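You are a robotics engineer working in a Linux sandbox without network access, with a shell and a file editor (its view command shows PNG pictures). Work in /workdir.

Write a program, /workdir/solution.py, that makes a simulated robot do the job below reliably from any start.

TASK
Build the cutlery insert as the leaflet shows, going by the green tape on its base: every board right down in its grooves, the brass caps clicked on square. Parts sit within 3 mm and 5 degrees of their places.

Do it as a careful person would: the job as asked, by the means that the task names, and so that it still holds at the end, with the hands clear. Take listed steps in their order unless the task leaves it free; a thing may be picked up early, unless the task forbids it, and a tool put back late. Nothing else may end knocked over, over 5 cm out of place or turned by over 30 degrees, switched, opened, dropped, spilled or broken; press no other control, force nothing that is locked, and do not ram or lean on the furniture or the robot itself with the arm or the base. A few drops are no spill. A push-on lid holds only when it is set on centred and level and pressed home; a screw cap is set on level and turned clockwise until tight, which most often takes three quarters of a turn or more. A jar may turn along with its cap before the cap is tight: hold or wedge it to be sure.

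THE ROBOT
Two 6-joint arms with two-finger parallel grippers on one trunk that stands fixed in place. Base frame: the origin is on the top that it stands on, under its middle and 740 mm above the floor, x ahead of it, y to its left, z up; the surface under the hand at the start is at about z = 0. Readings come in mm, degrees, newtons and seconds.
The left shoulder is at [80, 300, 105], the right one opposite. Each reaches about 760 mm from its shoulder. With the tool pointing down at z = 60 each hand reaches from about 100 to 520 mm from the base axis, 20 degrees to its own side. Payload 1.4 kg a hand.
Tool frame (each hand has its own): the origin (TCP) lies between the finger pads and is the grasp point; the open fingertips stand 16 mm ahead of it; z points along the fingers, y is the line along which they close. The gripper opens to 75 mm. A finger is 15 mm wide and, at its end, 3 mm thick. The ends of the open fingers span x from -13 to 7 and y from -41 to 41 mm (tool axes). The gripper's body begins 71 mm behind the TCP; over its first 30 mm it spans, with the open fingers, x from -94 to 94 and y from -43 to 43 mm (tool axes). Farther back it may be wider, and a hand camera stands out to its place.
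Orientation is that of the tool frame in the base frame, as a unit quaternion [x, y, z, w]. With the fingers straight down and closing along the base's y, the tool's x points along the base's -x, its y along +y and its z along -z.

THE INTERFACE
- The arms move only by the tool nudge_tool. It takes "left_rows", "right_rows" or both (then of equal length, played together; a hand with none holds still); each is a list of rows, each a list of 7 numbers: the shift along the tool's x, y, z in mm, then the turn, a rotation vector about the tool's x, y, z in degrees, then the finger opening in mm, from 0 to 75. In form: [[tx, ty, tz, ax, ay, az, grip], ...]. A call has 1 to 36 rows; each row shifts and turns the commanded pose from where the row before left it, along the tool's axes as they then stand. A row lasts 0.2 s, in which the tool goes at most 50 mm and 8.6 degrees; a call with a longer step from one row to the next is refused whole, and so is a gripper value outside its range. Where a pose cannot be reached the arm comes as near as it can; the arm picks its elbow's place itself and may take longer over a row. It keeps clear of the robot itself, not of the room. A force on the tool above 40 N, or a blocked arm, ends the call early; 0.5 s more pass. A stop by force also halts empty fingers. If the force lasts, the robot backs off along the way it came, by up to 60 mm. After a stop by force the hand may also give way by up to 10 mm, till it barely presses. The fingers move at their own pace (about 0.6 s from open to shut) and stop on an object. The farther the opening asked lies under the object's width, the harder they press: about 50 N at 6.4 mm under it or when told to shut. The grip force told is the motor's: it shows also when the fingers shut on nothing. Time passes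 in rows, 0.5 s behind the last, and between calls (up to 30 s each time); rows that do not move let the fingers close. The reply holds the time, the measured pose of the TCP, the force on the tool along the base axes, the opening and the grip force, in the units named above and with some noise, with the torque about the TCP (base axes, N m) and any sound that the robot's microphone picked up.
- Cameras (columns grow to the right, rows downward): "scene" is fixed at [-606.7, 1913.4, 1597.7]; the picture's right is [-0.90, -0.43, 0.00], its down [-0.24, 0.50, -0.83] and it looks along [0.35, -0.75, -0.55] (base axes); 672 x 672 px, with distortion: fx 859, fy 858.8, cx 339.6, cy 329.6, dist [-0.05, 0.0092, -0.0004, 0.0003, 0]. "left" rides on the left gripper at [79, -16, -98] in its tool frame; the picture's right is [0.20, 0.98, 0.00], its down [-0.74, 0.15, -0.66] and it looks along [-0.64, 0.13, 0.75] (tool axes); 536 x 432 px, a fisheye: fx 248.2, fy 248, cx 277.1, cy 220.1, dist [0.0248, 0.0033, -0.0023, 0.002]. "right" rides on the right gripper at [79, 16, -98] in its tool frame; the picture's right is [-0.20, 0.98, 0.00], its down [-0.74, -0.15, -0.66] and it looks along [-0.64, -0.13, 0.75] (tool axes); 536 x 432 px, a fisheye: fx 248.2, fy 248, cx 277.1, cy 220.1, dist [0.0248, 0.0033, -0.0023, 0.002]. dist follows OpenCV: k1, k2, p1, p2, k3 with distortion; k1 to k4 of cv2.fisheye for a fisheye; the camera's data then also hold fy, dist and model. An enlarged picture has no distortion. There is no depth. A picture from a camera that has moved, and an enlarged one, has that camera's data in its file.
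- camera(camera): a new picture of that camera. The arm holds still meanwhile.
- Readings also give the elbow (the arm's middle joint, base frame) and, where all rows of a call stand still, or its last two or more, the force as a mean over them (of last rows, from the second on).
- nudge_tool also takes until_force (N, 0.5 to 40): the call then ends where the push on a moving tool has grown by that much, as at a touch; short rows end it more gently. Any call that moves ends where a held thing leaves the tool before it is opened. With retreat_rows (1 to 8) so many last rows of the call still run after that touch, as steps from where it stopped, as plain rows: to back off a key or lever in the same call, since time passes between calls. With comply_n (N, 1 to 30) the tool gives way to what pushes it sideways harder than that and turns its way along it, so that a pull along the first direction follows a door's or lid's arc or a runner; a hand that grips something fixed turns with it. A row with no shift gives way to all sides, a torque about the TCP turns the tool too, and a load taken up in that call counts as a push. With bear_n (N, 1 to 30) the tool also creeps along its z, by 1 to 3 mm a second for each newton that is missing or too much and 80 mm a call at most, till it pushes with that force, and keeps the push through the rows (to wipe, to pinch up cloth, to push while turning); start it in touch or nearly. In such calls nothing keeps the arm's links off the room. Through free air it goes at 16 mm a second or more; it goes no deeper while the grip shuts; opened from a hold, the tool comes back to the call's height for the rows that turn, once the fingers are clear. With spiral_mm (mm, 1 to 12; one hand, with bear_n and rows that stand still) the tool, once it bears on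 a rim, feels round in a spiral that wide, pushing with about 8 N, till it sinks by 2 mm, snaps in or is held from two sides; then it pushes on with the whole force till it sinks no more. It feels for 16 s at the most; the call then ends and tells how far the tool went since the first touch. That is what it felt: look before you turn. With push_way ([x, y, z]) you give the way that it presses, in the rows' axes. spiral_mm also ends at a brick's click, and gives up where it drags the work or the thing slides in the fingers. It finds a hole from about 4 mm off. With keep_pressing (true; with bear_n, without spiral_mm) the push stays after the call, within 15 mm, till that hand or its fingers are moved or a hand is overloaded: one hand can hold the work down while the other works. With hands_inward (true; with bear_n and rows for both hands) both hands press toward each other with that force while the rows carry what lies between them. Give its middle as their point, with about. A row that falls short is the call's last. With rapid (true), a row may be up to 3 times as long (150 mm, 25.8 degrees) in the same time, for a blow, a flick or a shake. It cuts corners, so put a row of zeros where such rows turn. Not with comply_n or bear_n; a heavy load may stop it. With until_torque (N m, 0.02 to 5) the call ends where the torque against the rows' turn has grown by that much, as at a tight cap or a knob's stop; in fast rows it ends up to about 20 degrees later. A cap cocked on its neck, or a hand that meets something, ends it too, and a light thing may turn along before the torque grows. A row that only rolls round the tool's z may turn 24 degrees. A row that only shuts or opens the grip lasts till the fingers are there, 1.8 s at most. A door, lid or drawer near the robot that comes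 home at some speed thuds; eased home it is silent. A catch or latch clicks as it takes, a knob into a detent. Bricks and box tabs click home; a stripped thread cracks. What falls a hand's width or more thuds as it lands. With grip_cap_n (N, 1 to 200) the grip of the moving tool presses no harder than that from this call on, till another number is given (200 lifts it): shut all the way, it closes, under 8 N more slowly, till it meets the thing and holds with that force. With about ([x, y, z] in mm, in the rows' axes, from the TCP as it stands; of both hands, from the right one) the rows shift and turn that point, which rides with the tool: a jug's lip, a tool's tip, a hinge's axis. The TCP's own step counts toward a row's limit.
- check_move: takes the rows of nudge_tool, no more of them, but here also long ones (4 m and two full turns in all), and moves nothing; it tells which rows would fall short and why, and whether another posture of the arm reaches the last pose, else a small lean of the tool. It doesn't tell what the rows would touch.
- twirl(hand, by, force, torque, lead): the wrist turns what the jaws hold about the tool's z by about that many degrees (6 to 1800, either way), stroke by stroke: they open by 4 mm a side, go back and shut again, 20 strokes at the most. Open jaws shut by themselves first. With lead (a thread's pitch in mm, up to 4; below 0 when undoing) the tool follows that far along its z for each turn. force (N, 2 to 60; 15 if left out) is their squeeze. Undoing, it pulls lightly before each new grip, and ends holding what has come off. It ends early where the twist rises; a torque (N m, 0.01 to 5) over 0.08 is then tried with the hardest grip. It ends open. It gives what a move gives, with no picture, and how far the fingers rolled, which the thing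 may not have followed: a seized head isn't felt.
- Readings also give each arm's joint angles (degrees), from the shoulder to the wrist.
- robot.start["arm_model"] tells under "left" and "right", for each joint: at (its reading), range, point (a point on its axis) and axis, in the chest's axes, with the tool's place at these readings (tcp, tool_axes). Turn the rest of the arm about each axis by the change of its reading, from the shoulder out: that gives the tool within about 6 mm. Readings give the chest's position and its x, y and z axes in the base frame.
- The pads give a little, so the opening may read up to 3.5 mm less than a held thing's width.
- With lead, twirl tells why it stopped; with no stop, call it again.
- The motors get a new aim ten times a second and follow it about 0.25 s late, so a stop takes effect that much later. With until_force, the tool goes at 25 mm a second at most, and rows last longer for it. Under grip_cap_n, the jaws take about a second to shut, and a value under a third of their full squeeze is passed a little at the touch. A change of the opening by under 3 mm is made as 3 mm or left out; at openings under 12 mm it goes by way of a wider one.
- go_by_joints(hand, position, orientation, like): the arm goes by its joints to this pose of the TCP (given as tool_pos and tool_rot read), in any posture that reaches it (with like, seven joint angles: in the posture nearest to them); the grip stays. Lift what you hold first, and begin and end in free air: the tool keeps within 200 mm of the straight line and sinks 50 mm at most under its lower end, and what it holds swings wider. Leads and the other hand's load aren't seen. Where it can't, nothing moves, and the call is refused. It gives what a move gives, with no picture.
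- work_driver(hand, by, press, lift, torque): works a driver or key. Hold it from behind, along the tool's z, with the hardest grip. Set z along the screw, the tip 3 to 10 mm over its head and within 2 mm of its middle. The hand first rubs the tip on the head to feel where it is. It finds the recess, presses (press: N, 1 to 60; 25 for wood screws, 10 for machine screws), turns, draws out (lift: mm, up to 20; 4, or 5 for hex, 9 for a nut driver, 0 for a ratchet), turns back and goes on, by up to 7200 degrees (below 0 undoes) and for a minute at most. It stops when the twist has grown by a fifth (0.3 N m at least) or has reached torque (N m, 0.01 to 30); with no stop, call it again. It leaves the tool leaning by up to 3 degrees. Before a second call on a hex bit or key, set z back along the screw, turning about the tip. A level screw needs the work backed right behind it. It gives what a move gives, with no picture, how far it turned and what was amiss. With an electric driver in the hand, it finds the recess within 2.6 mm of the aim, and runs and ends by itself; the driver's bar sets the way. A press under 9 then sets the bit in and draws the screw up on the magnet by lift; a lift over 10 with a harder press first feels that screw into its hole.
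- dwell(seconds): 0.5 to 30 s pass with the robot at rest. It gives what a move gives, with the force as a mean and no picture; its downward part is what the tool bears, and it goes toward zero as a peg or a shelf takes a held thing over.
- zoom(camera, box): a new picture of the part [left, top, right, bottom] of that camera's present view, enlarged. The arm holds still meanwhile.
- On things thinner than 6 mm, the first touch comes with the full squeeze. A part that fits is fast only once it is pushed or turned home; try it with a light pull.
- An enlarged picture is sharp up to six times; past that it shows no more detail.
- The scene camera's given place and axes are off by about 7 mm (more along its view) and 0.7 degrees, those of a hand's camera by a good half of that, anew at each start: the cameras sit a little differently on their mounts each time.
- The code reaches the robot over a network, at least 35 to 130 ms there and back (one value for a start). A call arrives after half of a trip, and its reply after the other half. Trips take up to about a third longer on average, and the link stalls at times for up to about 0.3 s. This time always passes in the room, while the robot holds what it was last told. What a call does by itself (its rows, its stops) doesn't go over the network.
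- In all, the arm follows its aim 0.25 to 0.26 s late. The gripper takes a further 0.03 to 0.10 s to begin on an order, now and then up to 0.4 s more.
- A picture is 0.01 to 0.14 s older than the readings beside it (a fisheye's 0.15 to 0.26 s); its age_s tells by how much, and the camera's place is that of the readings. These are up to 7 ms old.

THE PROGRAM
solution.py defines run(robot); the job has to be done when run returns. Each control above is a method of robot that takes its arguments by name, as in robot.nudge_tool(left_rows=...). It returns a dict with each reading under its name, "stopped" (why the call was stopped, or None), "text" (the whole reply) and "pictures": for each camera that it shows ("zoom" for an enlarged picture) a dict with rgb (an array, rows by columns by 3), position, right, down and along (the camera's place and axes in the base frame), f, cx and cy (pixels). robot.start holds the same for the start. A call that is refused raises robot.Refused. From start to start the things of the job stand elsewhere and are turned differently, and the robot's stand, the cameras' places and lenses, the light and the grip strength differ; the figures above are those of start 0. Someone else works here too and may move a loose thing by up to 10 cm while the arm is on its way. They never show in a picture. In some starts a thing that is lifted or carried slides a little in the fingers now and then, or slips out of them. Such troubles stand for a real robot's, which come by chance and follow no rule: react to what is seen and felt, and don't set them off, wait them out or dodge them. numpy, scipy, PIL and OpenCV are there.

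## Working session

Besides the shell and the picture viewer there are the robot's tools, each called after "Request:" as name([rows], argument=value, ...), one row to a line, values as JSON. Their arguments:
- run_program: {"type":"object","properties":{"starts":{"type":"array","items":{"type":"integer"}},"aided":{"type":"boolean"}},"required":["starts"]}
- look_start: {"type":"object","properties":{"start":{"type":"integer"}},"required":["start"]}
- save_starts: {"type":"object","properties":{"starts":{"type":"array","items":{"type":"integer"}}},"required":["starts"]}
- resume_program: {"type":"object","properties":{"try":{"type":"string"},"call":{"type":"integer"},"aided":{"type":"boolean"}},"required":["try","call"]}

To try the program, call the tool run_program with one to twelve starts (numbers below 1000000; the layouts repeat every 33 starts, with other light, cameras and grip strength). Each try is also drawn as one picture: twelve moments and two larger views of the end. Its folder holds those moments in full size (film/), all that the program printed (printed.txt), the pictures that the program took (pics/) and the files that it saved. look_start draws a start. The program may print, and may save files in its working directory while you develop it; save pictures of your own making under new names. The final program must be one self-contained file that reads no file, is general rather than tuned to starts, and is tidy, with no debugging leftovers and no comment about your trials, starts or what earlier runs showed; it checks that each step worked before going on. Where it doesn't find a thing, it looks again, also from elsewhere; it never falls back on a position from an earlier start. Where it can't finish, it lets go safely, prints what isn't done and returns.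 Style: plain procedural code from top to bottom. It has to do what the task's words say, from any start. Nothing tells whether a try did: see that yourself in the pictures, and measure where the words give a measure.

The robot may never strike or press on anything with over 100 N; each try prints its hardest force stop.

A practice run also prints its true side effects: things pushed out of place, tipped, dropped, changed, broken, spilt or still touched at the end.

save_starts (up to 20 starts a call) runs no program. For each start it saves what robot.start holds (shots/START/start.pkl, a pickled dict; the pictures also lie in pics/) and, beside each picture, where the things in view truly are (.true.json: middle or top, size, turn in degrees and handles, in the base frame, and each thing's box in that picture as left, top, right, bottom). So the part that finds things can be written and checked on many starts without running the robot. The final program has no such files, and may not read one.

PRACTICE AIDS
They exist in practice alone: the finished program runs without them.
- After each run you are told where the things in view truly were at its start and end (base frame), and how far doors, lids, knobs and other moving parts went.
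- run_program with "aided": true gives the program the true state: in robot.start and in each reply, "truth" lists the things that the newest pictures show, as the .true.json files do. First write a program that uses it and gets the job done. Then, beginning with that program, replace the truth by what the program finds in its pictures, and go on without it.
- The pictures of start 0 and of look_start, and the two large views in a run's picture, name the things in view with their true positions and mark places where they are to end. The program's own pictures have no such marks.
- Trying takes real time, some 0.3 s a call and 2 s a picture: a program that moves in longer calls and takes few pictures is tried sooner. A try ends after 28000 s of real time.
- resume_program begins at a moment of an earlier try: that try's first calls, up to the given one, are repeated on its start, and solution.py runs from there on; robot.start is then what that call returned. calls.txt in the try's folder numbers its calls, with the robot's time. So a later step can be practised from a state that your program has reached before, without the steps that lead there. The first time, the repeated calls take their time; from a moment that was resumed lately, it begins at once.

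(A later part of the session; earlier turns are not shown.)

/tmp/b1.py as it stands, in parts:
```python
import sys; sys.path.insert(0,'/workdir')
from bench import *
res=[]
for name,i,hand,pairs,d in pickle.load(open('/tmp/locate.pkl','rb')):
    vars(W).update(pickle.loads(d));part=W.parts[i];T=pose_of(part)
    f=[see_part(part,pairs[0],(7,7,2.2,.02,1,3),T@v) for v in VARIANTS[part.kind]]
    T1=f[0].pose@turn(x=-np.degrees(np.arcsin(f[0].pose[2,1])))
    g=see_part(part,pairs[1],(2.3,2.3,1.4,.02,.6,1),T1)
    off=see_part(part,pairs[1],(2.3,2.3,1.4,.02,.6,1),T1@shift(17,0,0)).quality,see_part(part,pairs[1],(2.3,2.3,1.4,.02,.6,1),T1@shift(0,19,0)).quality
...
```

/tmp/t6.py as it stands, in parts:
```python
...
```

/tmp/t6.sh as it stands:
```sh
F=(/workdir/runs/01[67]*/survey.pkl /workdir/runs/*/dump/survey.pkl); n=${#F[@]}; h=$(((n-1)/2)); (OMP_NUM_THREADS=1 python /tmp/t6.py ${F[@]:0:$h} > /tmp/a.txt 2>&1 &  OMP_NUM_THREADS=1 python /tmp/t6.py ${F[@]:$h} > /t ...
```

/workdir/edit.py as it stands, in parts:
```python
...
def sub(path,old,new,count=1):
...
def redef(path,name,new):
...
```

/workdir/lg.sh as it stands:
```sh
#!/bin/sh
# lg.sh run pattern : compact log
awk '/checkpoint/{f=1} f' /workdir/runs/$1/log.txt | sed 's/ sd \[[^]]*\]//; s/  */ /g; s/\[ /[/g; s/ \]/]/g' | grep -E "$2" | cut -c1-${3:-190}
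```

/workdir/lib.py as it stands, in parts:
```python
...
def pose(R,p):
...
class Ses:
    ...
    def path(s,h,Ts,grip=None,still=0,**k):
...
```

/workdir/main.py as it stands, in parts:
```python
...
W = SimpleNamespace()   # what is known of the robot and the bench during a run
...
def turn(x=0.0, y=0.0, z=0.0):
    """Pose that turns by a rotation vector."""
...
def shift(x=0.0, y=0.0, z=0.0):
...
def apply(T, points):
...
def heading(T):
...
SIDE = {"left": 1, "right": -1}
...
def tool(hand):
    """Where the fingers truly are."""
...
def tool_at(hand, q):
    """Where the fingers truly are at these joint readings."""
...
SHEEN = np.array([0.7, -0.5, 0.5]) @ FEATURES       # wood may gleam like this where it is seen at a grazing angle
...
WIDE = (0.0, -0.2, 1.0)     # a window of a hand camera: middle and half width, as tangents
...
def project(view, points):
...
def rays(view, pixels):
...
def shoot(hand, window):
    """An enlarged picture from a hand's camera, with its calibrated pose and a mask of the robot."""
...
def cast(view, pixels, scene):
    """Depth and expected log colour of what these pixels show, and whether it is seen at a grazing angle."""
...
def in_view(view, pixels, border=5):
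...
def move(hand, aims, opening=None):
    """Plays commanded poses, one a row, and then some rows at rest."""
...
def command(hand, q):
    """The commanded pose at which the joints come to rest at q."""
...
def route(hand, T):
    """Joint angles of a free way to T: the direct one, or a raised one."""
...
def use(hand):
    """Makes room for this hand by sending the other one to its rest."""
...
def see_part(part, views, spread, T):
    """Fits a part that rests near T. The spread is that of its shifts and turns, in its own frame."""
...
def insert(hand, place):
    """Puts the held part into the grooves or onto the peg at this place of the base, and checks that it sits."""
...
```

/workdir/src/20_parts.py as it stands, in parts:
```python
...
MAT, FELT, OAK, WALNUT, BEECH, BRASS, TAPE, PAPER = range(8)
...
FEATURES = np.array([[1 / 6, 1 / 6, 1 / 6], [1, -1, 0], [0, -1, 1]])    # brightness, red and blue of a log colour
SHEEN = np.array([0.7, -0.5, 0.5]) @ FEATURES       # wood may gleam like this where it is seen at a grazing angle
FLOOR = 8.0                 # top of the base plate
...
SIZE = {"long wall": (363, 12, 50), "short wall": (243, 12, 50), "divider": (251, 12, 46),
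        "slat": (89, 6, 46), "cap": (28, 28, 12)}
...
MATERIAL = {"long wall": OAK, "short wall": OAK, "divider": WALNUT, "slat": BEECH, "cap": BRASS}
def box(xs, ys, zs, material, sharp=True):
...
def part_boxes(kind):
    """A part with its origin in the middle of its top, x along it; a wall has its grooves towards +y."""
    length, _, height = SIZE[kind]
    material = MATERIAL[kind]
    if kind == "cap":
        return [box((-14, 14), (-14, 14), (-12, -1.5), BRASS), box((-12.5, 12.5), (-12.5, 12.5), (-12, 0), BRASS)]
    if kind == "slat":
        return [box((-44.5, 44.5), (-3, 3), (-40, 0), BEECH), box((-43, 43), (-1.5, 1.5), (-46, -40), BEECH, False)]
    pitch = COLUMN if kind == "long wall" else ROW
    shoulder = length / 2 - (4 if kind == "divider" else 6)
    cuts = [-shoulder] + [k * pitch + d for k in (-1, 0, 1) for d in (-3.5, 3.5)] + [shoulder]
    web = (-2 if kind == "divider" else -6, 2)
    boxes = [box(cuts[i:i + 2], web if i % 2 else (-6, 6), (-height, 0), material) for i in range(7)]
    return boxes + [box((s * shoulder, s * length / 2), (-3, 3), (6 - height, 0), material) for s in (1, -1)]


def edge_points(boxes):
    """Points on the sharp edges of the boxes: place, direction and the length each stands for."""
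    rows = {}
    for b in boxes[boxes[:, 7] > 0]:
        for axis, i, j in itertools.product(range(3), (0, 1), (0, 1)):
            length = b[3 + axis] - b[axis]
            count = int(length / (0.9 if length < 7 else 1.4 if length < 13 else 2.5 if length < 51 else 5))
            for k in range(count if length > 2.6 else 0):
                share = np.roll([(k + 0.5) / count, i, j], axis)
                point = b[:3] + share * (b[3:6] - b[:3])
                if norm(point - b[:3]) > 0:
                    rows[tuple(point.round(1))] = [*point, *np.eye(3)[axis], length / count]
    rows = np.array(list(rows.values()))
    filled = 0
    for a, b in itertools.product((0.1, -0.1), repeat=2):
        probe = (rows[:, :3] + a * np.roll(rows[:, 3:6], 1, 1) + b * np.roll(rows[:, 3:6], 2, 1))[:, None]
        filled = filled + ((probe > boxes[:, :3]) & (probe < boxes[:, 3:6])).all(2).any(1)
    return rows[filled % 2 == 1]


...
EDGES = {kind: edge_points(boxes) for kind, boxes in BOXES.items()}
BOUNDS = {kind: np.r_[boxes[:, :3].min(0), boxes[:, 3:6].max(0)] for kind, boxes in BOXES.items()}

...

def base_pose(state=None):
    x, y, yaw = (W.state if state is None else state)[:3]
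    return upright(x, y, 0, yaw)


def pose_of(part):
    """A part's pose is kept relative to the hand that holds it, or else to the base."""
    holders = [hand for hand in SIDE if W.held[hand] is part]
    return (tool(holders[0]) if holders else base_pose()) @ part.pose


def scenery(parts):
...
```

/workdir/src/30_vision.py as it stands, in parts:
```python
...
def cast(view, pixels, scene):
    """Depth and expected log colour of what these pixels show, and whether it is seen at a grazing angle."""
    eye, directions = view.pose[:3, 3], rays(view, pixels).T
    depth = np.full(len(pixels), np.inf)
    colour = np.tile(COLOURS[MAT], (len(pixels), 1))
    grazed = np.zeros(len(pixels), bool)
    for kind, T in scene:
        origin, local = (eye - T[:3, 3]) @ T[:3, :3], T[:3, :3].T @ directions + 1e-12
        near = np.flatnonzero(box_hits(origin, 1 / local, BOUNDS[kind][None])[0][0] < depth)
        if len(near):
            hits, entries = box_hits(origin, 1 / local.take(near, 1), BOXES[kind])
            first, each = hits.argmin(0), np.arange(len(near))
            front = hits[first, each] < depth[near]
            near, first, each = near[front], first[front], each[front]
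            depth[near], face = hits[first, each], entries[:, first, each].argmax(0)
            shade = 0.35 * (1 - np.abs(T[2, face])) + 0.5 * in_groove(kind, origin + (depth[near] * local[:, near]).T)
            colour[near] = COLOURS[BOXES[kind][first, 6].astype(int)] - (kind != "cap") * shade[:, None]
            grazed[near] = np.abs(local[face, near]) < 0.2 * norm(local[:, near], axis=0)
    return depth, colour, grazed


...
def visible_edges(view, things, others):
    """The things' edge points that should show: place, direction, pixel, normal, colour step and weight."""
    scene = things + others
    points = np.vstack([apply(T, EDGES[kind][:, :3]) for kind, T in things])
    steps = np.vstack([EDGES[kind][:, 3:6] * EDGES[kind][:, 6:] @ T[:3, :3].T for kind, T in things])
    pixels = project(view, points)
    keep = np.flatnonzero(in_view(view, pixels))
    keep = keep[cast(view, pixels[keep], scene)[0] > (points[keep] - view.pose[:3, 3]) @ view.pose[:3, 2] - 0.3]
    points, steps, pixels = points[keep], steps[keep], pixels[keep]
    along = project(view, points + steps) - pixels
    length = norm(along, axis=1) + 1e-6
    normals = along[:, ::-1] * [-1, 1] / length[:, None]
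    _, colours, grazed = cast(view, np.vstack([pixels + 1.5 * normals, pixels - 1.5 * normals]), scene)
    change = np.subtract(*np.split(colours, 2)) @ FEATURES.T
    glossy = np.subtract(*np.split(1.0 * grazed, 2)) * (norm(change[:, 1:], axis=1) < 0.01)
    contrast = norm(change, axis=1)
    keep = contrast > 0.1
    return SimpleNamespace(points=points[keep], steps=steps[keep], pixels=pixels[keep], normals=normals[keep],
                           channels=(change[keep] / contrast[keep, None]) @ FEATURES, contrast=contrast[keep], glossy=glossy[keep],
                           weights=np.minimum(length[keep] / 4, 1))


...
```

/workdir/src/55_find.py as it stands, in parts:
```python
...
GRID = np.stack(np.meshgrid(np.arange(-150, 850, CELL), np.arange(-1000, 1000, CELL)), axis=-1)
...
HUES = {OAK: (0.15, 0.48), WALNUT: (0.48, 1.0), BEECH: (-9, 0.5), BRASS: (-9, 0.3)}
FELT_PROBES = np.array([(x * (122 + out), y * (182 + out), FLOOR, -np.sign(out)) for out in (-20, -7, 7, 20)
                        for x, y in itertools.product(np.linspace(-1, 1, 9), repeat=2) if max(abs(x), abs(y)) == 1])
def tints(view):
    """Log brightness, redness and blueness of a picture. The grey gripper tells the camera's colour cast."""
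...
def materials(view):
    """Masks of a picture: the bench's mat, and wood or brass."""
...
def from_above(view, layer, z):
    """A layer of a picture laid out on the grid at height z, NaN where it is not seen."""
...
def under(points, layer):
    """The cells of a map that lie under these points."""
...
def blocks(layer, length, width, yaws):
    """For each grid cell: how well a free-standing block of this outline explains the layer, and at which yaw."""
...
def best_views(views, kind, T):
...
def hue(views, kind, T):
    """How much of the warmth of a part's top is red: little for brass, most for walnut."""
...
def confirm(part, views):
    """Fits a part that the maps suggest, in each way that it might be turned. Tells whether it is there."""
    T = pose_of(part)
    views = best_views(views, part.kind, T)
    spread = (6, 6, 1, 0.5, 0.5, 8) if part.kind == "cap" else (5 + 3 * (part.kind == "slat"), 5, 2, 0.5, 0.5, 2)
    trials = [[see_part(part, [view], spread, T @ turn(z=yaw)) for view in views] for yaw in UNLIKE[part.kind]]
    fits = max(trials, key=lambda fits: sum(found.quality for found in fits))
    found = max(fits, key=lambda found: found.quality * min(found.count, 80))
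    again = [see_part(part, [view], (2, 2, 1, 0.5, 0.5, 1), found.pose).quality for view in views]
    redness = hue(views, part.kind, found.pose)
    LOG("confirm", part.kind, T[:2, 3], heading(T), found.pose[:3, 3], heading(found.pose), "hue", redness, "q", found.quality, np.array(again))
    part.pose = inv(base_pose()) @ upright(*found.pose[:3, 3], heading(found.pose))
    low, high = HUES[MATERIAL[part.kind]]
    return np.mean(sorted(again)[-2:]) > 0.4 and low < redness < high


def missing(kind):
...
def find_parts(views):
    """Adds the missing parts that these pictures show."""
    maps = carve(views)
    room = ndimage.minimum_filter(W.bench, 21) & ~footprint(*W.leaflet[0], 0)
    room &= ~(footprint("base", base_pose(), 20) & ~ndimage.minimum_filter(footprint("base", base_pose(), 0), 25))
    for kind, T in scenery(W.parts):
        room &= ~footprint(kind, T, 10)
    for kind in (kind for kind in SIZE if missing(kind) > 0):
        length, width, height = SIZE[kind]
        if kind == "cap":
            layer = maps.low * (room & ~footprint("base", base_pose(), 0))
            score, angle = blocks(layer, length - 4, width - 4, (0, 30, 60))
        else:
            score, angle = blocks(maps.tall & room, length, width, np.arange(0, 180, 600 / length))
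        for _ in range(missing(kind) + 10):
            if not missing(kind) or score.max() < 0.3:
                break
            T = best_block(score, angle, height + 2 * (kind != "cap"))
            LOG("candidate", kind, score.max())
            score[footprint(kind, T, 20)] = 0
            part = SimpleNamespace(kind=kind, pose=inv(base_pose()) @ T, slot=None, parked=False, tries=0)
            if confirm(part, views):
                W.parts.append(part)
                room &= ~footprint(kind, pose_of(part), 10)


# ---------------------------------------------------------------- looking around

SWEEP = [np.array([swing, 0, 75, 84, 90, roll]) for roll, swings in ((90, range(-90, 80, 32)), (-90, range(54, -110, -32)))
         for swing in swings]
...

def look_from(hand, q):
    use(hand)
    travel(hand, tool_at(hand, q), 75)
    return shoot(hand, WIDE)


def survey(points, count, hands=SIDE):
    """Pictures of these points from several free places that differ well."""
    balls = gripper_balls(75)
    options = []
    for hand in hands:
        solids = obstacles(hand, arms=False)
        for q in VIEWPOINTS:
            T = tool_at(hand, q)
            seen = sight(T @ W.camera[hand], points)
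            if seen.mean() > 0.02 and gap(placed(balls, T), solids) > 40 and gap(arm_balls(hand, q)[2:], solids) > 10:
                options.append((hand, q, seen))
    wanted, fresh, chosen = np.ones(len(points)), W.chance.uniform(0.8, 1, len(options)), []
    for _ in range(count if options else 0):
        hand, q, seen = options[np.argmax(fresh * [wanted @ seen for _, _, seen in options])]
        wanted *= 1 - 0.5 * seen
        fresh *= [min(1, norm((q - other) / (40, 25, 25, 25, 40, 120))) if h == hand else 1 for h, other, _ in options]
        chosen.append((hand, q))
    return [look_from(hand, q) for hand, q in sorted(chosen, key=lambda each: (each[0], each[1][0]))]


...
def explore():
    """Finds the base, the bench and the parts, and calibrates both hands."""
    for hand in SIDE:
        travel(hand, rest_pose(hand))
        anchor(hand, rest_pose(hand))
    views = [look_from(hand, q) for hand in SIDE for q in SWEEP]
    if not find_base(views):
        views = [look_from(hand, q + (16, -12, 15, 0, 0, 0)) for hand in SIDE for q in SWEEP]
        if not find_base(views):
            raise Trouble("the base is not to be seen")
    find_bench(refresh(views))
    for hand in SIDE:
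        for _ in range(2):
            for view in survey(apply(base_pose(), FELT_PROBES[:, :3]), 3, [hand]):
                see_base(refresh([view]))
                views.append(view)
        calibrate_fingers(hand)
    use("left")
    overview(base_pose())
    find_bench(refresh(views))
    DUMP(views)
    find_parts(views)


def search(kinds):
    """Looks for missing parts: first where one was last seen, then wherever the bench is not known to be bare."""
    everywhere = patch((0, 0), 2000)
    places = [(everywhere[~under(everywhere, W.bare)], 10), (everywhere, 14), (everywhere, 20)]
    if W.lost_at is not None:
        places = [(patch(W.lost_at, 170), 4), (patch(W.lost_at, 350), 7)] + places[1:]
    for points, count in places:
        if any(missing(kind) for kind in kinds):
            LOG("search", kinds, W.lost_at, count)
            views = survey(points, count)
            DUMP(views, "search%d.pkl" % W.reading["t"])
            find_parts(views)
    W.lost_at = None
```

View /tmp/m.png

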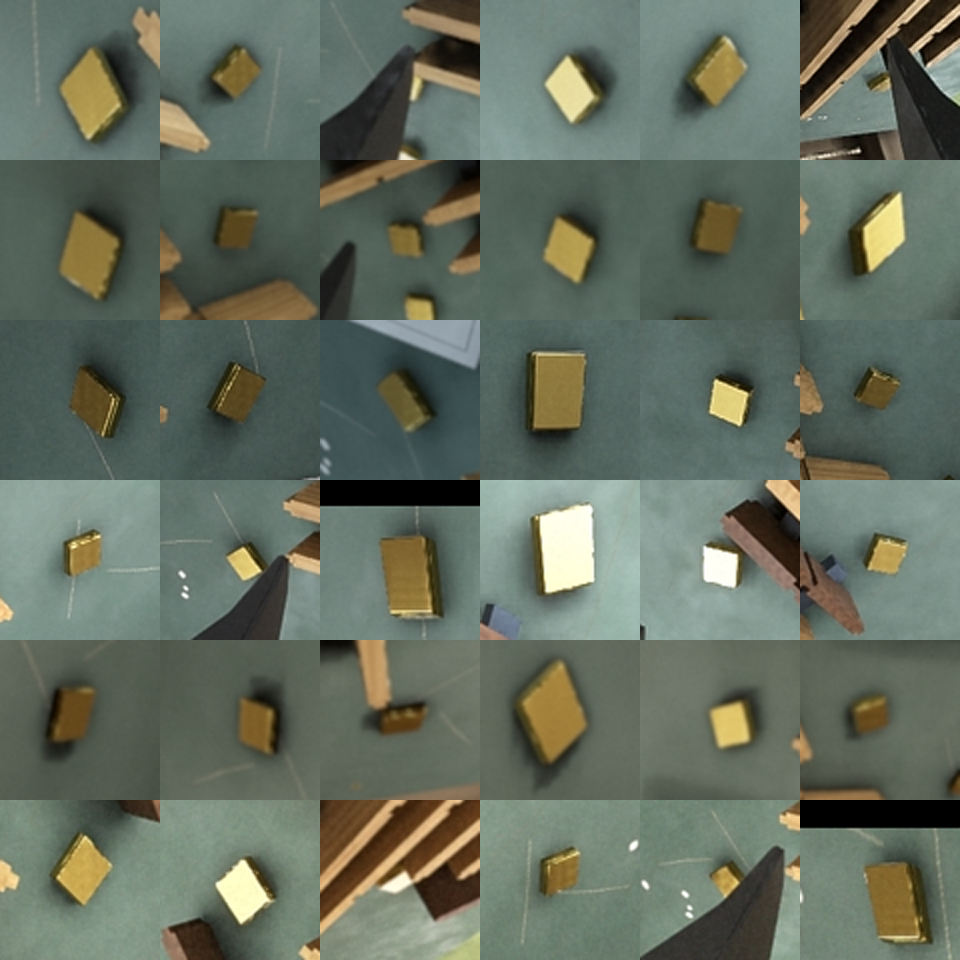

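```bash
cd /workdir; cat > /tmp/e.py <<'E'
import sys; sys.path.insert(0,'/workdir')
from edit import *
sub('30_vision.py','grazed[near] = np.abs(local[face, near]) < 0.2 * norm(local[:, near], axis=0)','glossy[near] = (np.abs(local[face, near]) < 0.2 * norm(local[:, near], axis=0)) | (kind == "cap")')
sub('30_vision.py','grazed = np.zeros','glossy = np.zeros')
sub('30_vision.py','return depth, colour, grazed','return depth, colour, glossy')
sub('30_vision.py','_, colours, grazed =','_, colours, glossy =')
sub('30_vision.py','''    glossy = np.subtract(*np.split(1.0 * grazed, 2)) * (norm(change[:, 1:], axis=1) < 0.01)
''','''    glossy = np.subtract(*np.split(1.0 * glossy, 2))
''')
sub('30_vision.py','and whether it is seen at a grazing angle.','and whether it may gleam.')
sub('20_parts.py','[0.7, -0.5, 0.5]) @ FEATURES       # wood may gleam like this where it is seen at a grazing angle','[0.85, -0.35, 0.35]) @ FEATURES    # how brass may gleam, and wood seen at a grazing angle')
sub('55_find.py','blocks(layer, length - 4, width - 4, (0, 30, 60))','blocks(layer, length + 8, width + 8, (0, 30, 60))')
E
python /tmp/e.py; sh build.sh; cat > /tmp/t6s.sh <<'E'
cat /tmp/o/*/log.txt | grep confirm | sed 's/  */ /g' | python -c "
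import sys,re,numpy as np,collections
d=collections.defaultdict(list)
for l in sys.stdin:
    m=re.search(r'confirm (.*?) \[.* hue (\S+) q (\S+) \[(.*)\]',l);d[m[1]].append((round(np.mean(sorted(map(float,m[4].split()))[-2:]),2),float(m[2])))
for k in d: print(k,len(d[k]),*['%.2f/%.2f'%x for x in sorted(d[k]) if 0.15<x[0]<0.55], 'hue range of good',min(x[1] for x in d[k] if x[0]>.6),max(x[1] for x in d[k] if x[0]>.6))
"
E
rm -rf /tmp/o/[0-9]*; bash /tmp/t6.sh; bash /tmp/t6s.sh; cd /tmp/o; sed -i 's/(7,7,2.2,.02,1,3)/(7,7,2,1,1,3)/; s/(2.3,2.3,1.4,.02,.6,1)/(2,2,1,.5,.5,1)/g' /tmp/b1.py; python /tmp/b1.py 0
```

```text
016_start10 14s {} lo4/0 lo2/0 sh6/0 sh4/0 di6/1 di2/0 di1/0 sl3/0 sl3/0 sl3/0 sl6/1 sl3/0 sl4/0 sl4/0 ca596/18 ca5/4 ca646/45 ca6/3
016_start17 14s {} lo3/0 lo4/0 sh1/0 sh3/0 di5/0 di3/0 di3/1 sl3/0 sl5/1 sl2/0 sl3/0 sl3/0 sl1/0 sl3/1 ca5/0 ca644/38 ca4/2 ca665/25
016_start7 15s {} lo3/0 lo0/0 sh5/0 sh3/0 di2/0 di2/0 di7/2 sl4/0 sl5/1 sl4/1 sl4/0 sl5/1 sl2/0 sl2/0 ca2/1 ca616/22 ca4/0 ca556/31
017_start2 16s {} lo4/0 lo4/0 sh5/0 sh5/0 di7/0 di3/0 di4/0 sl7/0 sl6/0 sl6/0 sl6/0 sl7/0 sl7/0 sl7/1 ca628/32 ca621/23 ca6/2 ca3/5
017_start7 17s {} lo2/0 lo0/0 sh2/0 sh6/0 di3/0 di2/0 di7/2 sl4/0 sl6/1 sl4/1 sl6/1 sl3/0 sl3/0 sl3/0 ca3/2 ca614/22 ca4/2 ca554/29
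021_start2 14s {} lo8/0 lo6/0 sh6/0 sh8/0 di4/0 di7/0 di6/0 sl6/0 sl6/0 sl5/0 sl6/0 sl6/0 sl6/1 sl6/1 ca630/32 ca4/6 ca617/21 ca6/2
021_start3 19s {'slat': 1} lo3/0 lo3/0 sh8/0 sh9/0 di10/0 di2/0 di1/0 sl8/0 sl7/0 sl6/0 sl6/0 sl8/0 sl6/0 ca695/13 ca5/2 ca685/25 ca8/3
022_start0 15s {} lo2/0 lo4/0 sh2/0 sh3/0 di1/0 di10/1 di7/0 sl5/0 sl9/0 sl5/1 sl5/0 sl5/1 sl6/0 sl4/0 ca9/7 ca3/0 ca629/16 ca686/15
022_start5 14s {} lo5/0 lo6/0 sh6/0 sh9/0 di2/0 di5/0 di6/1 sl3/0 sl4/0 sl3/1 sl5/0 sl4/0 sl3/0 sl3/0 ca623/23 ca5/2 ca8/1 ca704/20
long wall 18 0.48/0.36 0.48/0.37 0.54/0.35 hue range of good 0.29 0.38
short wall 34 0.48/0.33 0.49/0.58 0.52/0.34 0.53/0.29 hue range of good 0.29 0.59
divider 27 0.43/0.57 0.51/0.57 0.53/0.59 hue range of good 0.52 0.61
slat 77 0.20/0.42 hue range of good -0.25 0.34
cap 38 hue range of good 0.03 0.26
[0.69 0.55 0.71 0.21 0.05 0.84 0.14] [ 0.46  0.    0.35  0.14  0.    0.01 -0.02] [0.96 0.78 0.93 0.32 0.21 1.69 0.71]
```

```bash
cd /workdir
ls runs/021_start2/dump/search*; ./lg.sh 021_start2 "plan|TROUBLE|STOP|search|checkpoint" 200 | tail -22; cat > /tmp/v.py <<'E'
import sys; sys.path.insert(0,'/workdir')
from bench import *
V,TR,Wd=pickle.load(open(sys.argv[1],'rb'));vars(W).update(Wd)
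print([t for t in TR if t['tilt']>5])
ims=[v.rgb[...,::-1] for v in V[:4]];ims+=[0*ims[0]]*(4-len(ims))
cv2.imwrite('/tmp/m.jpg',np.vstack([np.hstack(ims[:2]),np.hstack(ims[2:])]))
E
python /tmp/v.py $(ls runs/021_start2/dump/search1* | head -1)
```

```text
runs/021_start2/dump/search1040.pkl
runs/021_start2/dump/search1102.pkl
runs/021_start2/dump/search346.pkl
runs/021_start2/dump/search441.pkl
runs/021_start2/dump/search710.pkl
710 plan short wall [308.95 403.2 54.89] left grip [14. 0. -22.] -6.00 lean 0 to [0. 40. 58.] 60.00 cost 1.42 105.81
766 checkpoint 368 real 870
766 plan short wall [334.64 91.3 58.] left grip [-14. 0. -22.] -6.00 lean 0 to [0. 188. 58.] 180.00 cost 1.85 1.65
820 checkpoint 405 real 946
820 plan divider [309.75 490.35 50.78] left grip [14. 0. -22.] -6.00 lean 0 to [0. 94. 54.] 0.00 cost 1.52 1.79
870 checkpoint 441 real 1025
870 plan divider [317.06 -214.53 49.48] right grip [14. 0. -22.] -6.00 lean 0 to [0. -94. 54.] 0.00 cost 2.29 2.24
933 checkpoint 480 real 1121
933 plan divider [313.82 -260.42 48.11] right grip [14. 0. -22.] -14.00 lean 0 to [0. 0. 54.] 0.00 cost 1.81 5.34
993 checkpoint 524 real 1221
993 plan slat [335.57 -347.18 48.68] right grip [0. 0. -22.] -6.00 lean 0 to [-60. -47. 54.] -90.00 cost 2.08 2.49
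1016 STOP stopped in row 6 (right hand): the held thing left the tool; the commanded pose is now the measured one [] [-10.2 -0.6 101.5 71.8 93.8 67.5] [339.57 -323.1 134.98] 0.00
1016 TROUBLE the right hand was stopped: stopped in row 6 (right hand): the held thing left the tool; the commanded pose is now the measured one
1019 checkpoint 538 real 1246
1019 search ['slat'] [340.05 -324.3 139.86] 4
1041 search ['slat'] [340.05 -324.3 139.86] 7
1102 plan slat [379.35 -346.71 48.49] right grip [0. 0. -22.] -6.00 lean 0 to [-60. -47. 54.] -90.00 cost 2.15 2.49
1156 checkpoint 597 real 1409
1156 plan slat [421.98 -346.79 48.22] right grip [0. 0. -22.] -14.00 lean 0 to [60. -47. 54.] -90.00 cost 2.27 5.23
1217 checkpoint 635 real 1512
1217 plan slat [292.13 -480.87 47.66] right grip [0. 0. -22.] -26.00 lean 0 to [60. 47. 54.] -90.00 cost 1.58 9.99
1231 TROUBLE a slat is not where it was
[{'name': 'beech slat', 'centre': [301.0, -475.0, 28.0], 'size': [89.0, 6.0, 46.0], 'yaw': 58.0, 'tilt': 169, 'foot_top_z': [1.0, 54.0]}, {'name': 'beech slat', 'centre': [323.0, -487.0, 3.0], 'size': [89.0, 6.0, 46.0], 'yaw': 66.0, 'tilt': 90, 'foot_top_z': [0.0, 6.0]}]
```

View /tmp/m.jpg

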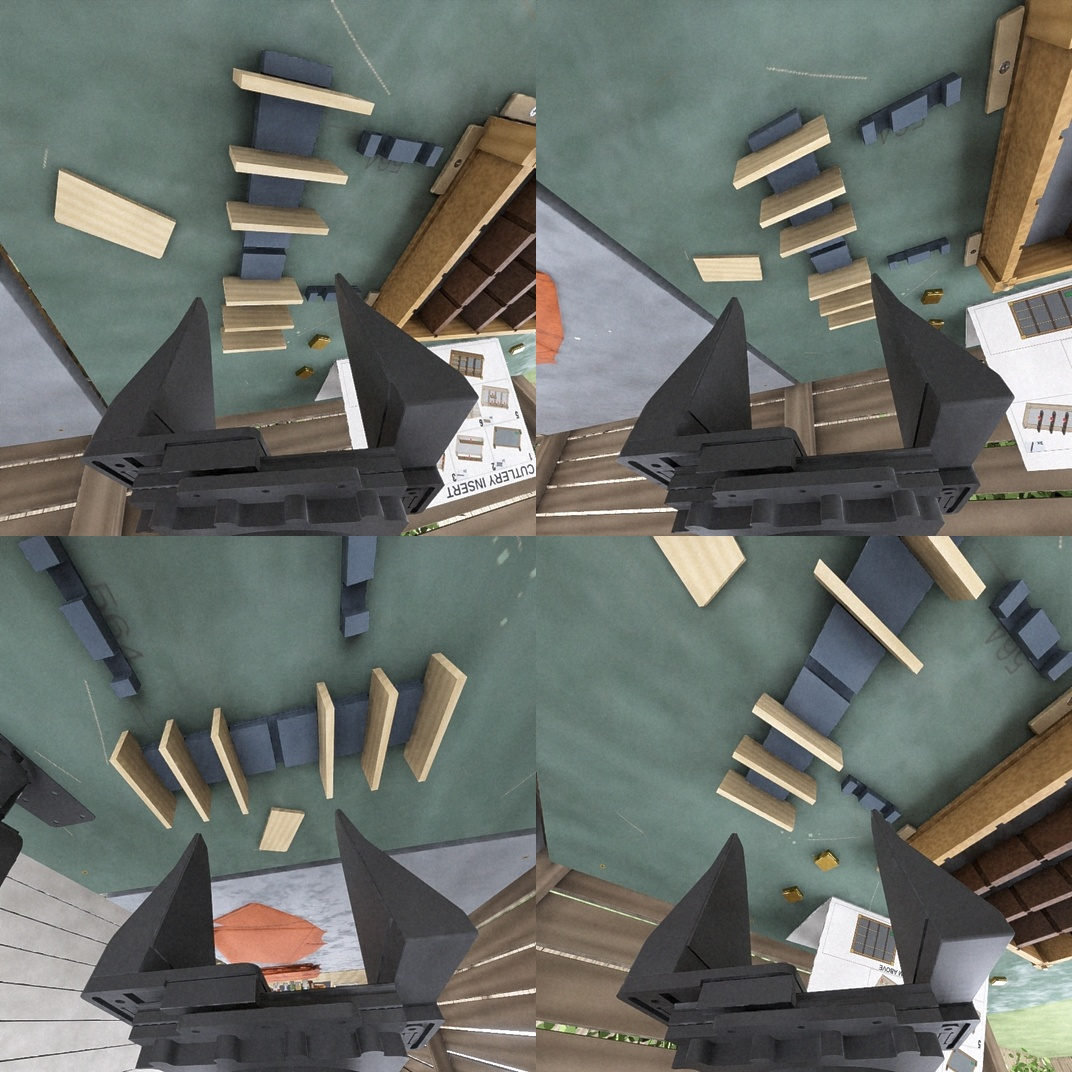

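```bash
cd /workdir; cat > /tmp/e.py <<'E'
import sys; sys.path.insert(0,'/workdir')
from edit import *
# ---- models
sub('20_parts.py','''        return [box((-44.5, 44.5), (-3, 3), (-40, 0), BEECH), box((-43, 43), (-1.5, 1.5), (-46, -40), BEECH, False)]
''','''        return [box((-44.5, 44.5), (-3, 3), (-40, 0), BEECH)] + [
            box((k / 4 - 44.5, 44.5 - k / 4), (k / 4 - 3, 3 - k / 4), (-40 - k, -39 - k), BEECH, False) for k in range(1, 7)]
''')
sub('20_parts.py','''def edge_points(boxes):
    """Points on the sharp edges of the boxes: place, direction and the length each stands for."""
    rows = {}
    for b in boxes[boxes[:, 7] > 0]:
        for axis, i, j in itertools.product(range(3), (0, 1), (0, 1)):
            length = b[3 + axis] - b[axis]
            count = int(length / (0.9 if length < 7 else 1.4 if length < 13 else 2.5 if length < 51 else 5))
            for k in range(count if length > 2.6 else 0):
                share = np.roll([(k + 0.5) / count, i, j], axis)
                point = b[:3] + share * (b[3:6] - b[:3])
                if norm(point - b[:3]) > 0:
                    rows[tuple(point.round(1))] = [*point, *np.eye(3)[axis], length / count]
''','''def points_along(start, end):
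    """Points on an edge: place, direction and the length each stands for."""
    way = np.subtract(end, start)
    length = norm(way)
    count = int(length / (0.9 if length < 7 else 1.4 if length < 13 else 2.5 if length < 51 else 5)) * (length > 2.6)
    return [[*start + way * (k + 0.5) / count, *way / length, length / count] for k in range(count)]


def taper_points():
    """Points on the edges of a slat's tapered foot."""
    signs = np.array([(1, 1, 1), (-1, 1, 1), (-1, -1, 1), (1, -1, 1)])
    foot = signs * (43, 1.5, -46)
    return sum(map(points_along, [*foot, *foot], [*signs * (44.5, 3, -40), *np.roll(foot, 1, 0)]), [])


def edge_points(boxes):
    """Points on the sharp edges of the boxes."""
    rows = {}
    for b in boxes[boxes[:, 7] > 0]:
        for axis, i, j in itertools.product(range(3), (0, 1), (0, 1)):
            for row in points_along(*(b[:3] + np.roll([end, i, j], axis) * (b[3:6] - b[:3]) for end in (0, 1))):
                rows[tuple(np.round(row[:3], 1))] = row
''')
sub('20_parts.py','''BOUNDS = {''','''EDGES["slat"] = np.vstack([EDGES["slat"][EDGES["slat"][:, 2] > -40], taper_points()])
BOUNDS = {''')
sub('20_parts.py','''def base_pose(state=None):''','''def overturned(kind, R):
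    """The pose of a part, in its own frame, after this turn about its middle."""
    return shift(z=-SIZE[kind][2] / 2) @ R @ shift(z=SIZE[kind][2] / 2)


def base_pose(state=None):''')
sub('20_parts.py','''def pose_of(part):
    """A part's pose is kept relative to the hand that holds it, or else to the base."""
    holders = [hand for hand in SIDE if W.held[hand] is part]
    return (tool(holders[0]) if holders else base_pose()) @ part.pose
''','''def new_part(kind, T):
    return SimpleNamespace(kind=kind, pose=inv(base_pose()) @ T, slot=None, parked=False, tries=0)


def frame_of(part):
    """A part's pose is kept relative to the hand that holds it, or else to the base."""
    holders = [hand for hand in SIDE if W.held[hand] is part]
    return tool(holders[0]) if holders else base_pose()


def pose_of(part):
    return frame_of(part) @ part.pose
''')
sub('55_find.py','''part = SimpleNamespace(kind=kind, pose=inv(base_pose()) @ T, slot=None, parked=False, tries=0)''','part = new_part(kind, T)')
# ---- survey as generator
s=open('/workdir/src/55_find.py').read()
i=s.index('# ---------------------------------------------------------------- looking around')
open('/workdir/src/58_look.py','w').write('\n\n'+s[i:])
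open('/workdir/src/55_find.py','w').write(s[:i].rstrip('\n')+'\n')
redef('58_look.py','look_from','''
def visit(places):
    """Takes the hands to these joint angles in turn, and names the hand at each one that could be reached."""
    for hand, q in places:
        use(hand)
        try:
            path = route(hand, tool_at(hand, q))
        except Trouble:
            continue
        move(hand, [command(hand, q) for q in path], 75)
        yield hand
''')
sub('58_look.py','''def survey(points, count, hands=SIDE):
    """Pictures of these points from several free places that differ well."""''','''def viewpoints(points, count, hands=SIDE):
    """Several free places, which differ well, for a look at these points."""''')
sub('58_look.py','''    return [look_from(hand, q) for hand, q in sorted(chosen, key=lambda each: (each[0], each[1][0]))]
''','''    return sorted(chosen, key=lambda each: (each[0], each[1][0]))


def survey(places):
    return [shoot(hand, WIDE) for hand in visit(places)]
''')
sub('58_look.py','[look_from(hand, q) for hand in SIDE for q in SWEEP]','survey(itertools.product(SIDE, SWEEP))')
sub('58_look.py','[look_from(hand, q + (16, -12, 15, 0, 0, 0)) for hand in SIDE for q in SWEEP]','survey(itertools.product(SIDE, np.add(SWEEP, (16, -12, 15, 0, 0, 0))))')
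sub('58_look.py','survey(apply(base_pose(), FELT_PROBES[:, :3]), 3, [hand])','survey(viewpoints(apply(base_pose(), FELT_PROBES[:, :3]), 3, [hand]))')
sub('58_look.py','views = survey(points, count)','views = survey(viewpoints(points, count))')
open('/workdir/src/56_fallen.py','w').write('''

# ---------------------------------------------------------------- finding a part that lies anyhow

def clues(view):
    """A picture as evidence of a missing part: 1 for wood or brass that nothing known explains, -1 for neither."""
    warm = materials(view)[1]
    pixels = np.argwhere(np.ones(warm[::4, ::4].shape))[:, ::-1] * 4 + 1.5
    depth, colour, _ = cast(view, pixels, [("base", base_pose())] + W.leaflet + scenery(W.parts))
    ways = rays(view, pixels)
    bench = under(view.pose[:3, 3] - ways * view.pose[2, 3] / np.minimum(ways[:, 2:], -1e-3), W.bench)
    known = (np.isfinite(depth) & (colour[:, 0] > colour[:, 1] - 0.01)) | ~bench
    known = np.kron(ndimage.maximum_filter(known.reshape(warm[::4, ::4].shape), 3), np.ones((4, 4), bool))
    return cv2.GaussianBlur(np.float32(np.where(warm, 1, -1) * (view.free & ~known)), (0, 0), 1.2)


def silhouette_match(views, evidence, kind, middles, turns):
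    """For each pose: the evidence that the part would cover in the pictures, per area of its largest face."""
    size = np.array(SIZE[kind], float)
    score = np.zeros(len(middles))
    for axis in range(3):
        counts = np.where(np.arange(3) == axis, 1, np.clip(size ** 0.6, 2, 14).astype(int))
        grid = np.array(list(itertools.product(*[(np.arange(n) + 0.5) / n - 0.5 for n in counts]))) * size
        points, normals = middles[:, None] + grid @ turns.transpose(0, 2, 1), turns[:, :, axis]
        for view, layer in zip(views, evidence):
            sight_line = view.pose[:3, 3] - middles
            distance = norm(sight_line, axis=1)
            facing = (sight_line * normals).sum(1) / distance
            pixels = project(view, points + (normals * np.sign(facing)[:, None] * size[axis] / 2)[:, None])
            seen = cv2.remap(layer, np.float32(pixels), None, cv2.INTER_LINEAR).mean(1)
            score += seen * np.abs(facing) * size.min() / size[axis] * np.minimum(1, (300 / distance) ** 2)
    return score - 0.1 * np.maximum(np.abs(turns[:, 2]) @ size / 2 - middles[:, 2] - 2, 0)


def likely_poses(views, kind):
    """The poses at which a part's silhouette best covers what is unexplained in these pictures."""
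    evidence = [clues(view) for view in views]
    seeds = np.zeros((0, 3))
    for z in (5, 25, 45, 62):
        votes = sum(np.nan_to_num(from_above(view, np.minimum(layer, 3 * layer), z)) for view, layer in zip(views, evidence))
        seeds = np.vstack([seeds, np.insert(GRID[votes > 1.2], 2, z, axis=1)])
    if not len(seeds):
        return []
    count, size = 9000, np.array(SIZE[kind])
    tilts = W.chance.normal(0, (40, 1500 / max(size[0], 60)), (count, 2)) * W.chance.integers(0, 2, (count, 2))
    tilts[:, 0] += 90 * W.chance.integers(0, 2, count)
    turns = Rotation.from_euler("xyz", np.c_[tilts, W.chance.uniform(0, 180, count)], degrees=True).as_matrix()
    middles = W.chance.choice(seeds, count)
    middles[:, 2] = np.maximum(middles[:, 2], np.abs(turns[:, 2]) @ size / 2)
    best = np.argsort(-silhouette_match(views, evidence, kind, middles, turns))[:40]
    for scale in 0.87 ** np.arange(24):
        steps = W.chance.normal(0, scale, (len(best) * 30, 6)) * (W.chance.random((len(best) * 30, 6)) < 0.5)
        steps[::30] = 0
        turns, middles = turns[best].repeat(30, 0), middles[best].repeat(30, 0)
        middles += np.einsum("nij,nj->ni", turns, steps[:, :3] * (4 + size / 10))
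        turns = turns @ Rotation.from_rotvec(steps[:, 3:] * (0.4, 12 / size[0], 12 / size[0])).as_matrix()
        score = silhouette_match(views, evidence, kind, middles, turns)
        best = score.reshape(-1, 30).argmax(1) + 30 * np.arange(len(best))
    poses = []
    for k in best[np.argsort(-score[best])]:
        T = shift(*middles[k]) @ turn(*Rotation.from_matrix(turns[k]).as_rotvec(degrees=True)) @ shift(z=size[2] / 2)
        if score[k] > 0.25 and all(norm(middles[k] - other[0]) + 40 * (1 - abs(turns[k, :, 1] @ other[1][:3, 1])) > 6 for other in poses):
            LOG("silhouette", kind, score[k], middles[k], turns[k, 2])
            poses.append((middles[k], T))
    return [T for _, T in poses[:5]]


def flips(kind):
    """The ways in which a part can fill the same outline."""
    return [overturned(kind, turn(x=x) @ turn(z=z)) for x in (0, 180) for z in (0, 180)[:1 + ("wall" in kind)]]


def find_fallen(views, kind):
    """Adds a missing part of this kind, however it lies, if these pictures show it."""
    part, fits = new_part(kind, np.eye(4)), []
    for T in likely_poses(views, kind):
        spread = (4, 3, 3, 6, *[min(600 / SIZE[kind][0], 8)] * 2)
        fits += [see_part(part, best_views(views, kind, T), spread, T @ flip) for flip in flips(kind)]
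    found = max(fits, key=lambda found: found.quality * found.count ** 0.2, default=None)
    if found and found.quality > 0.3 and looks_like(views, kind, found.pose):
        part.pose = inv(base_pose()) @ found.pose
        W.parts.append(part)
        return part
''')
redef('55_find.py','hue','''
def looks_like(views, kind, T):
    """Whether a part there has the right hue: little of brass's warmth is red, and most of walnut's."""
    points = apply(T, np.outer(np.linspace(-0.35, 0.35, 15), (SIZE[kind][0], 0, 0)) - (0, 0, 3))
    samples = []
    for view in views:
        pixels = project(view, points)
        columns, rows = pixels[in_view(view, pixels)].astype(int).T
        samples += np.array(tints(view))[1:, rows, columns].T.tolist()
    red, blue = np.median(samples, axis=0) if samples else (0, 0)
    low, high = HUES[MATERIAL[kind]]
    LOG("hue", red / max(red - blue, 0.05))
    return low < red / max(red - blue, 0.05) < high
''')
sub('55_find.py','''    redness = hue(views, part.kind, found.pose)
''','')
sub('55_find.py','"hue", redness, ','"hue 0", ')
sub('55_find.py','''    low, high = HUES[MATERIAL[part.kind]]
    return np.mean(sorted(again)[-2:]) > 0.4 and low < redness < high''','''    return np.mean(sorted(again)[-2:]) > 0.4 and looks_like(views, part.kind, found.pose)''')
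E
python /tmp/e.py; sh build.sh; cat > /tmp/f1.py <<'E'
import sys; sys.path.insert(0,'/workdir')
from bench import *
import time
os.chdir('/tmp/o');open('log.txt','w');dev.SAVE[0]=True
for f in sys.argv[1:]:
    V,TR,Wd=pickle.load(open(f,'rb'));vars(W).update(Wd)
    for kind in [k for k in SIZE if missing(k)>0]:
        t=time.time();p=find_fallen(V,kind)
        print(kind,'%.1fs'%(time.time()-t),p and (apply(pose_of(p),(0,0,-SIZE[kind][2]/2)),pose_of(p)[2,:3],heading(pose_of(p))))
E
python /tmp/f1.py /workdir/runs/021_start2/dump/search{1040,710,346}.pkl; sed 's/ sd \[[^]]*\]//; s/  */ /g' /tmp/o/log.txt | cut -c1-150
```

```text
slat 2.9s (array([ 316.44, -490.21,    5.59]), array([-0.04, -1.  ,  0.02]), np.float64(65.92677468434901))
short wall 3.7s (array([308.38, 404.47,  28.69]), array([-0.01,  0.01,  1.  ]), np.float64(-0.5834278162162732))
slat 6.4s None
cap 4.4s None
1041 silhouette slat 1.90 [ 317.09 -492.23 2.7 ] [-0.02 1. -0.04]
1041 silhouette slat 1.57 [ 313.07 -484.76 15.21] [-0.24 0.96 -0.15]
1041 [001] part slat share 0.84 n 166 0.97 [ 1.71 3.37 -1.14 -2.16 0.72 -1.55]
1041 [002] part slat share 0.90 n 178 1.00 [ 1.64 -2.45 1.52 -1.01 0.28 1.51]
1041 [003] part slat share 0.81 n 163 0.93 [ 2.29 -4.65 5.37 -7.15 8.36 8.37]
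1041 [004] part slat share 0.79 n 156 0.88 [-3.28 9.04 -4.62 -8.49 -6.94 -7.13]
1041 hue 0.23
710 silhouette short wall 2.02 [311.86 404.22 28.81] [-0.02 0.05 1. ]
710 [005] part short wall share 0.85 n 439 0.87 [-3.61 1. -0.22 -1.77 -0.32 -0.41]
710 [006] part short wall share 0.63 n 329 0.37 [ 3.61 -0.96 -0.15 2.36 0.32 -0.43]
710 [007] part short wall share 0.56 n 322 0.32 [-3.52 -0.49 -0.15 -0.5 0.21 0.31]
710 [008] part short wall share 0.74 n 433 0.82 [ 3.54 0.5 -0.11 0.52 -0.22 0.31]
710 hue 0.33
346 silhouette slat 0.53 [289.43 402.37 20.97] [-0.27 0.93 0.23]
346 silhouette slat 0.50 [292.94 400.46 27.4 ] [-0.22 0.92 0.33]
346 silhouette slat 0.44 [283.96 382.42 30.86] [0.07 0.9 0.43]
346 silhouette slat 0.43 [284.92 381.9 23.02] [0.1 0.98 0.15]
346 silhouette slat 0.42 [312.12 379.31 31.83] [0.31 0.93 0.22]
346 silhouette slat 0.42 [310.1 381.21 24.29] [0.15 0.98 0.16]
346 silhouette slat 0.42 [299.96 391.94 29.25] [-0.23 0.46 0.86]
346 silhouette slat 0.41 [303.9 380.16 28.52] [0.19 0.86 0.46]
346 silhouette slat 0.39 [306.33 382.59 20.82] [0.05 0.91 0.42]
346 silhouette slat 0.39 [283.03 400.8 18.65] [-0.26 0.95 0.15]
346 silhouette slat 0.38 [286.51 396.89 22.41] [-0.13 0.84 0.52]
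346 silhouette slat 0.38 [282.08 401.89 23.61] [-0.06 0.94 0.33]
346 silhouette slat 0.37 [306.13 372.88 25.7 ] [-0.06 0.94 0.35]
346 silhouette slat 0.37 [284.07 400.78 10.32] [-0.04 0.96 0.27]
346 silhouette slat 0.34 [305.06 380.66 42.57] [0.08 0.96 0.27]
346 silhouette slat 0.33 [295.04 384.27 21.33] [0.07 0.65 0.76]
346 [009] part slat share 0.22 n 30 0.18 [ 4.91 -0.61 -1.51 -0.26 -2.27 -0.04]
346 [010] part slat share 0.28 n 33 0.16 [ 4.69 -1.29 1.51 1.03 2.07 -1.13]
346 [011] part slat share 0.25 n 34 0.21 [ 8.33 -0.21 -1.64 -1.46 -4.36 1.38]
346 [012] part slat share 0.27 n 37 0.22 [11.15 0.4 1.58 0.82 4.73 0.37]
346 [013] part slat share 0.28 n 33 0.35 [ 11.29 -2.13 -1.23 -0.22 -0.11 -10.6 ]
346 [014] part slat share 0.26 n 31 0.61 [16.66 1.75 0.64 3.16 5.76 0.81]
346 [015] part slat share 0.07 n 8 0.14 [-5.07 0.56 -0.73 0.08 2.91 1.85]
346 [016] part slat share 0.08 n 9 0.09 [ 1.45 0.4 -0.41 1.94 2.55 1.13]
346 [017] part slat share 0.08 n 9 0.13 [-5.68 -1.39 -0.07 -2.06 7.82 -0.33]
346 [018] part slat share 0.10 n 8 0.09 [-11.25 0.29 1.73 -0.16 9.89 1.38]
346 silhouette cap 1.50 [184.16 211.98 12.66] [-0. -0.99 0.12]
346 silhouette cap 1.48 [184.23 211.23 13.47] [-0.99 0.04 0.14]
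346 silhouette cap 1.32 [ 442.27 -153.77 6.99] [0.05 0.16 0.99]
346 silhouette cap 1.32 [ 441.74 -153.95 7.02] [ 0.15 -0.07 0.99]
346 silhouette cap 1.27 [189.81 219.67 6. ] [ 0.13 -0.02 0.99]
346 silhouette cap 1.27 [ 432.86 -155.69 11.72] [ 0.59 -0.05 0.81]
346 silhouette cap 1.27 [190.05 214.75 6.81] [-0.04 -0.14 0.99]
346 silhouette cap 1.26 [ 431.81 -155.27 11.66] [-0.01 0.56 -0.83]
346 silhouette cap 1.25 [ 433.14 -154.37 7.7 ] [-0.07 -0.2 0.98]
346 silhouette cap 1.24 [190.32 210.68 6.88] [ 0.17 -0.04 0.99]
346 silhouette cap 1.21 [ 434.07 -156.46 4.4 ] [-0. -0.03 1. ]
346 silhouette cap 1.19 [189.75 207.09 12.34] [0.64 0.05 0.77]
346 silhouette cap 1.07 [ 190.24 -101.9 7.05] [-0.01 -0.15 0.99]
346 [019] part cap share 0.37 n 39 0.37 [-1.27 2.15 0.18 0.29 3.13 -0.72]
346 [020] part cap share 0.36 n 44 0.36 [-0.35 -3.95 0.36 -1.19 -1.83 0.27]
346 [021] part cap share 0.36 n 39 0.36 [ 3.18 0.13 0.01 4.02 0.78 -1.87]
346 [022] part cap share 0.35 n 44 0.35 [ 4.57 0.5 0.53 2.63 -2.31 1.28]
346 [023] part cap share 0.49 n 34 0.49 [ 1.62 -0.09 2.37 -1.47 1.38 3.16]
346 [024] part cap share 0.43 n 22 0.43 [ 0.45 -0.36 -1.75 -1.75 -1.55 -2.78]
346 [025] part cap share 0.47 n 33 0.47 [-0.08 -1.57 2.13 0.75 1.68 2.81]
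346 [026] part cap share 0.41 n 22 0.41 [ 0.33 0.64 -1.45 1.11 -2.28 -2.49]
346 [027] part cap share 0.29 n 35 0.29 [ 2.92 0.14 1.51 -1.04 -0.72 1.94]
346 [028] part cap share 0.29 n 28 0.29 [-0.82 0.29 0.59 -1.31 -0.36 -2.15]
346 hue 0.34
```

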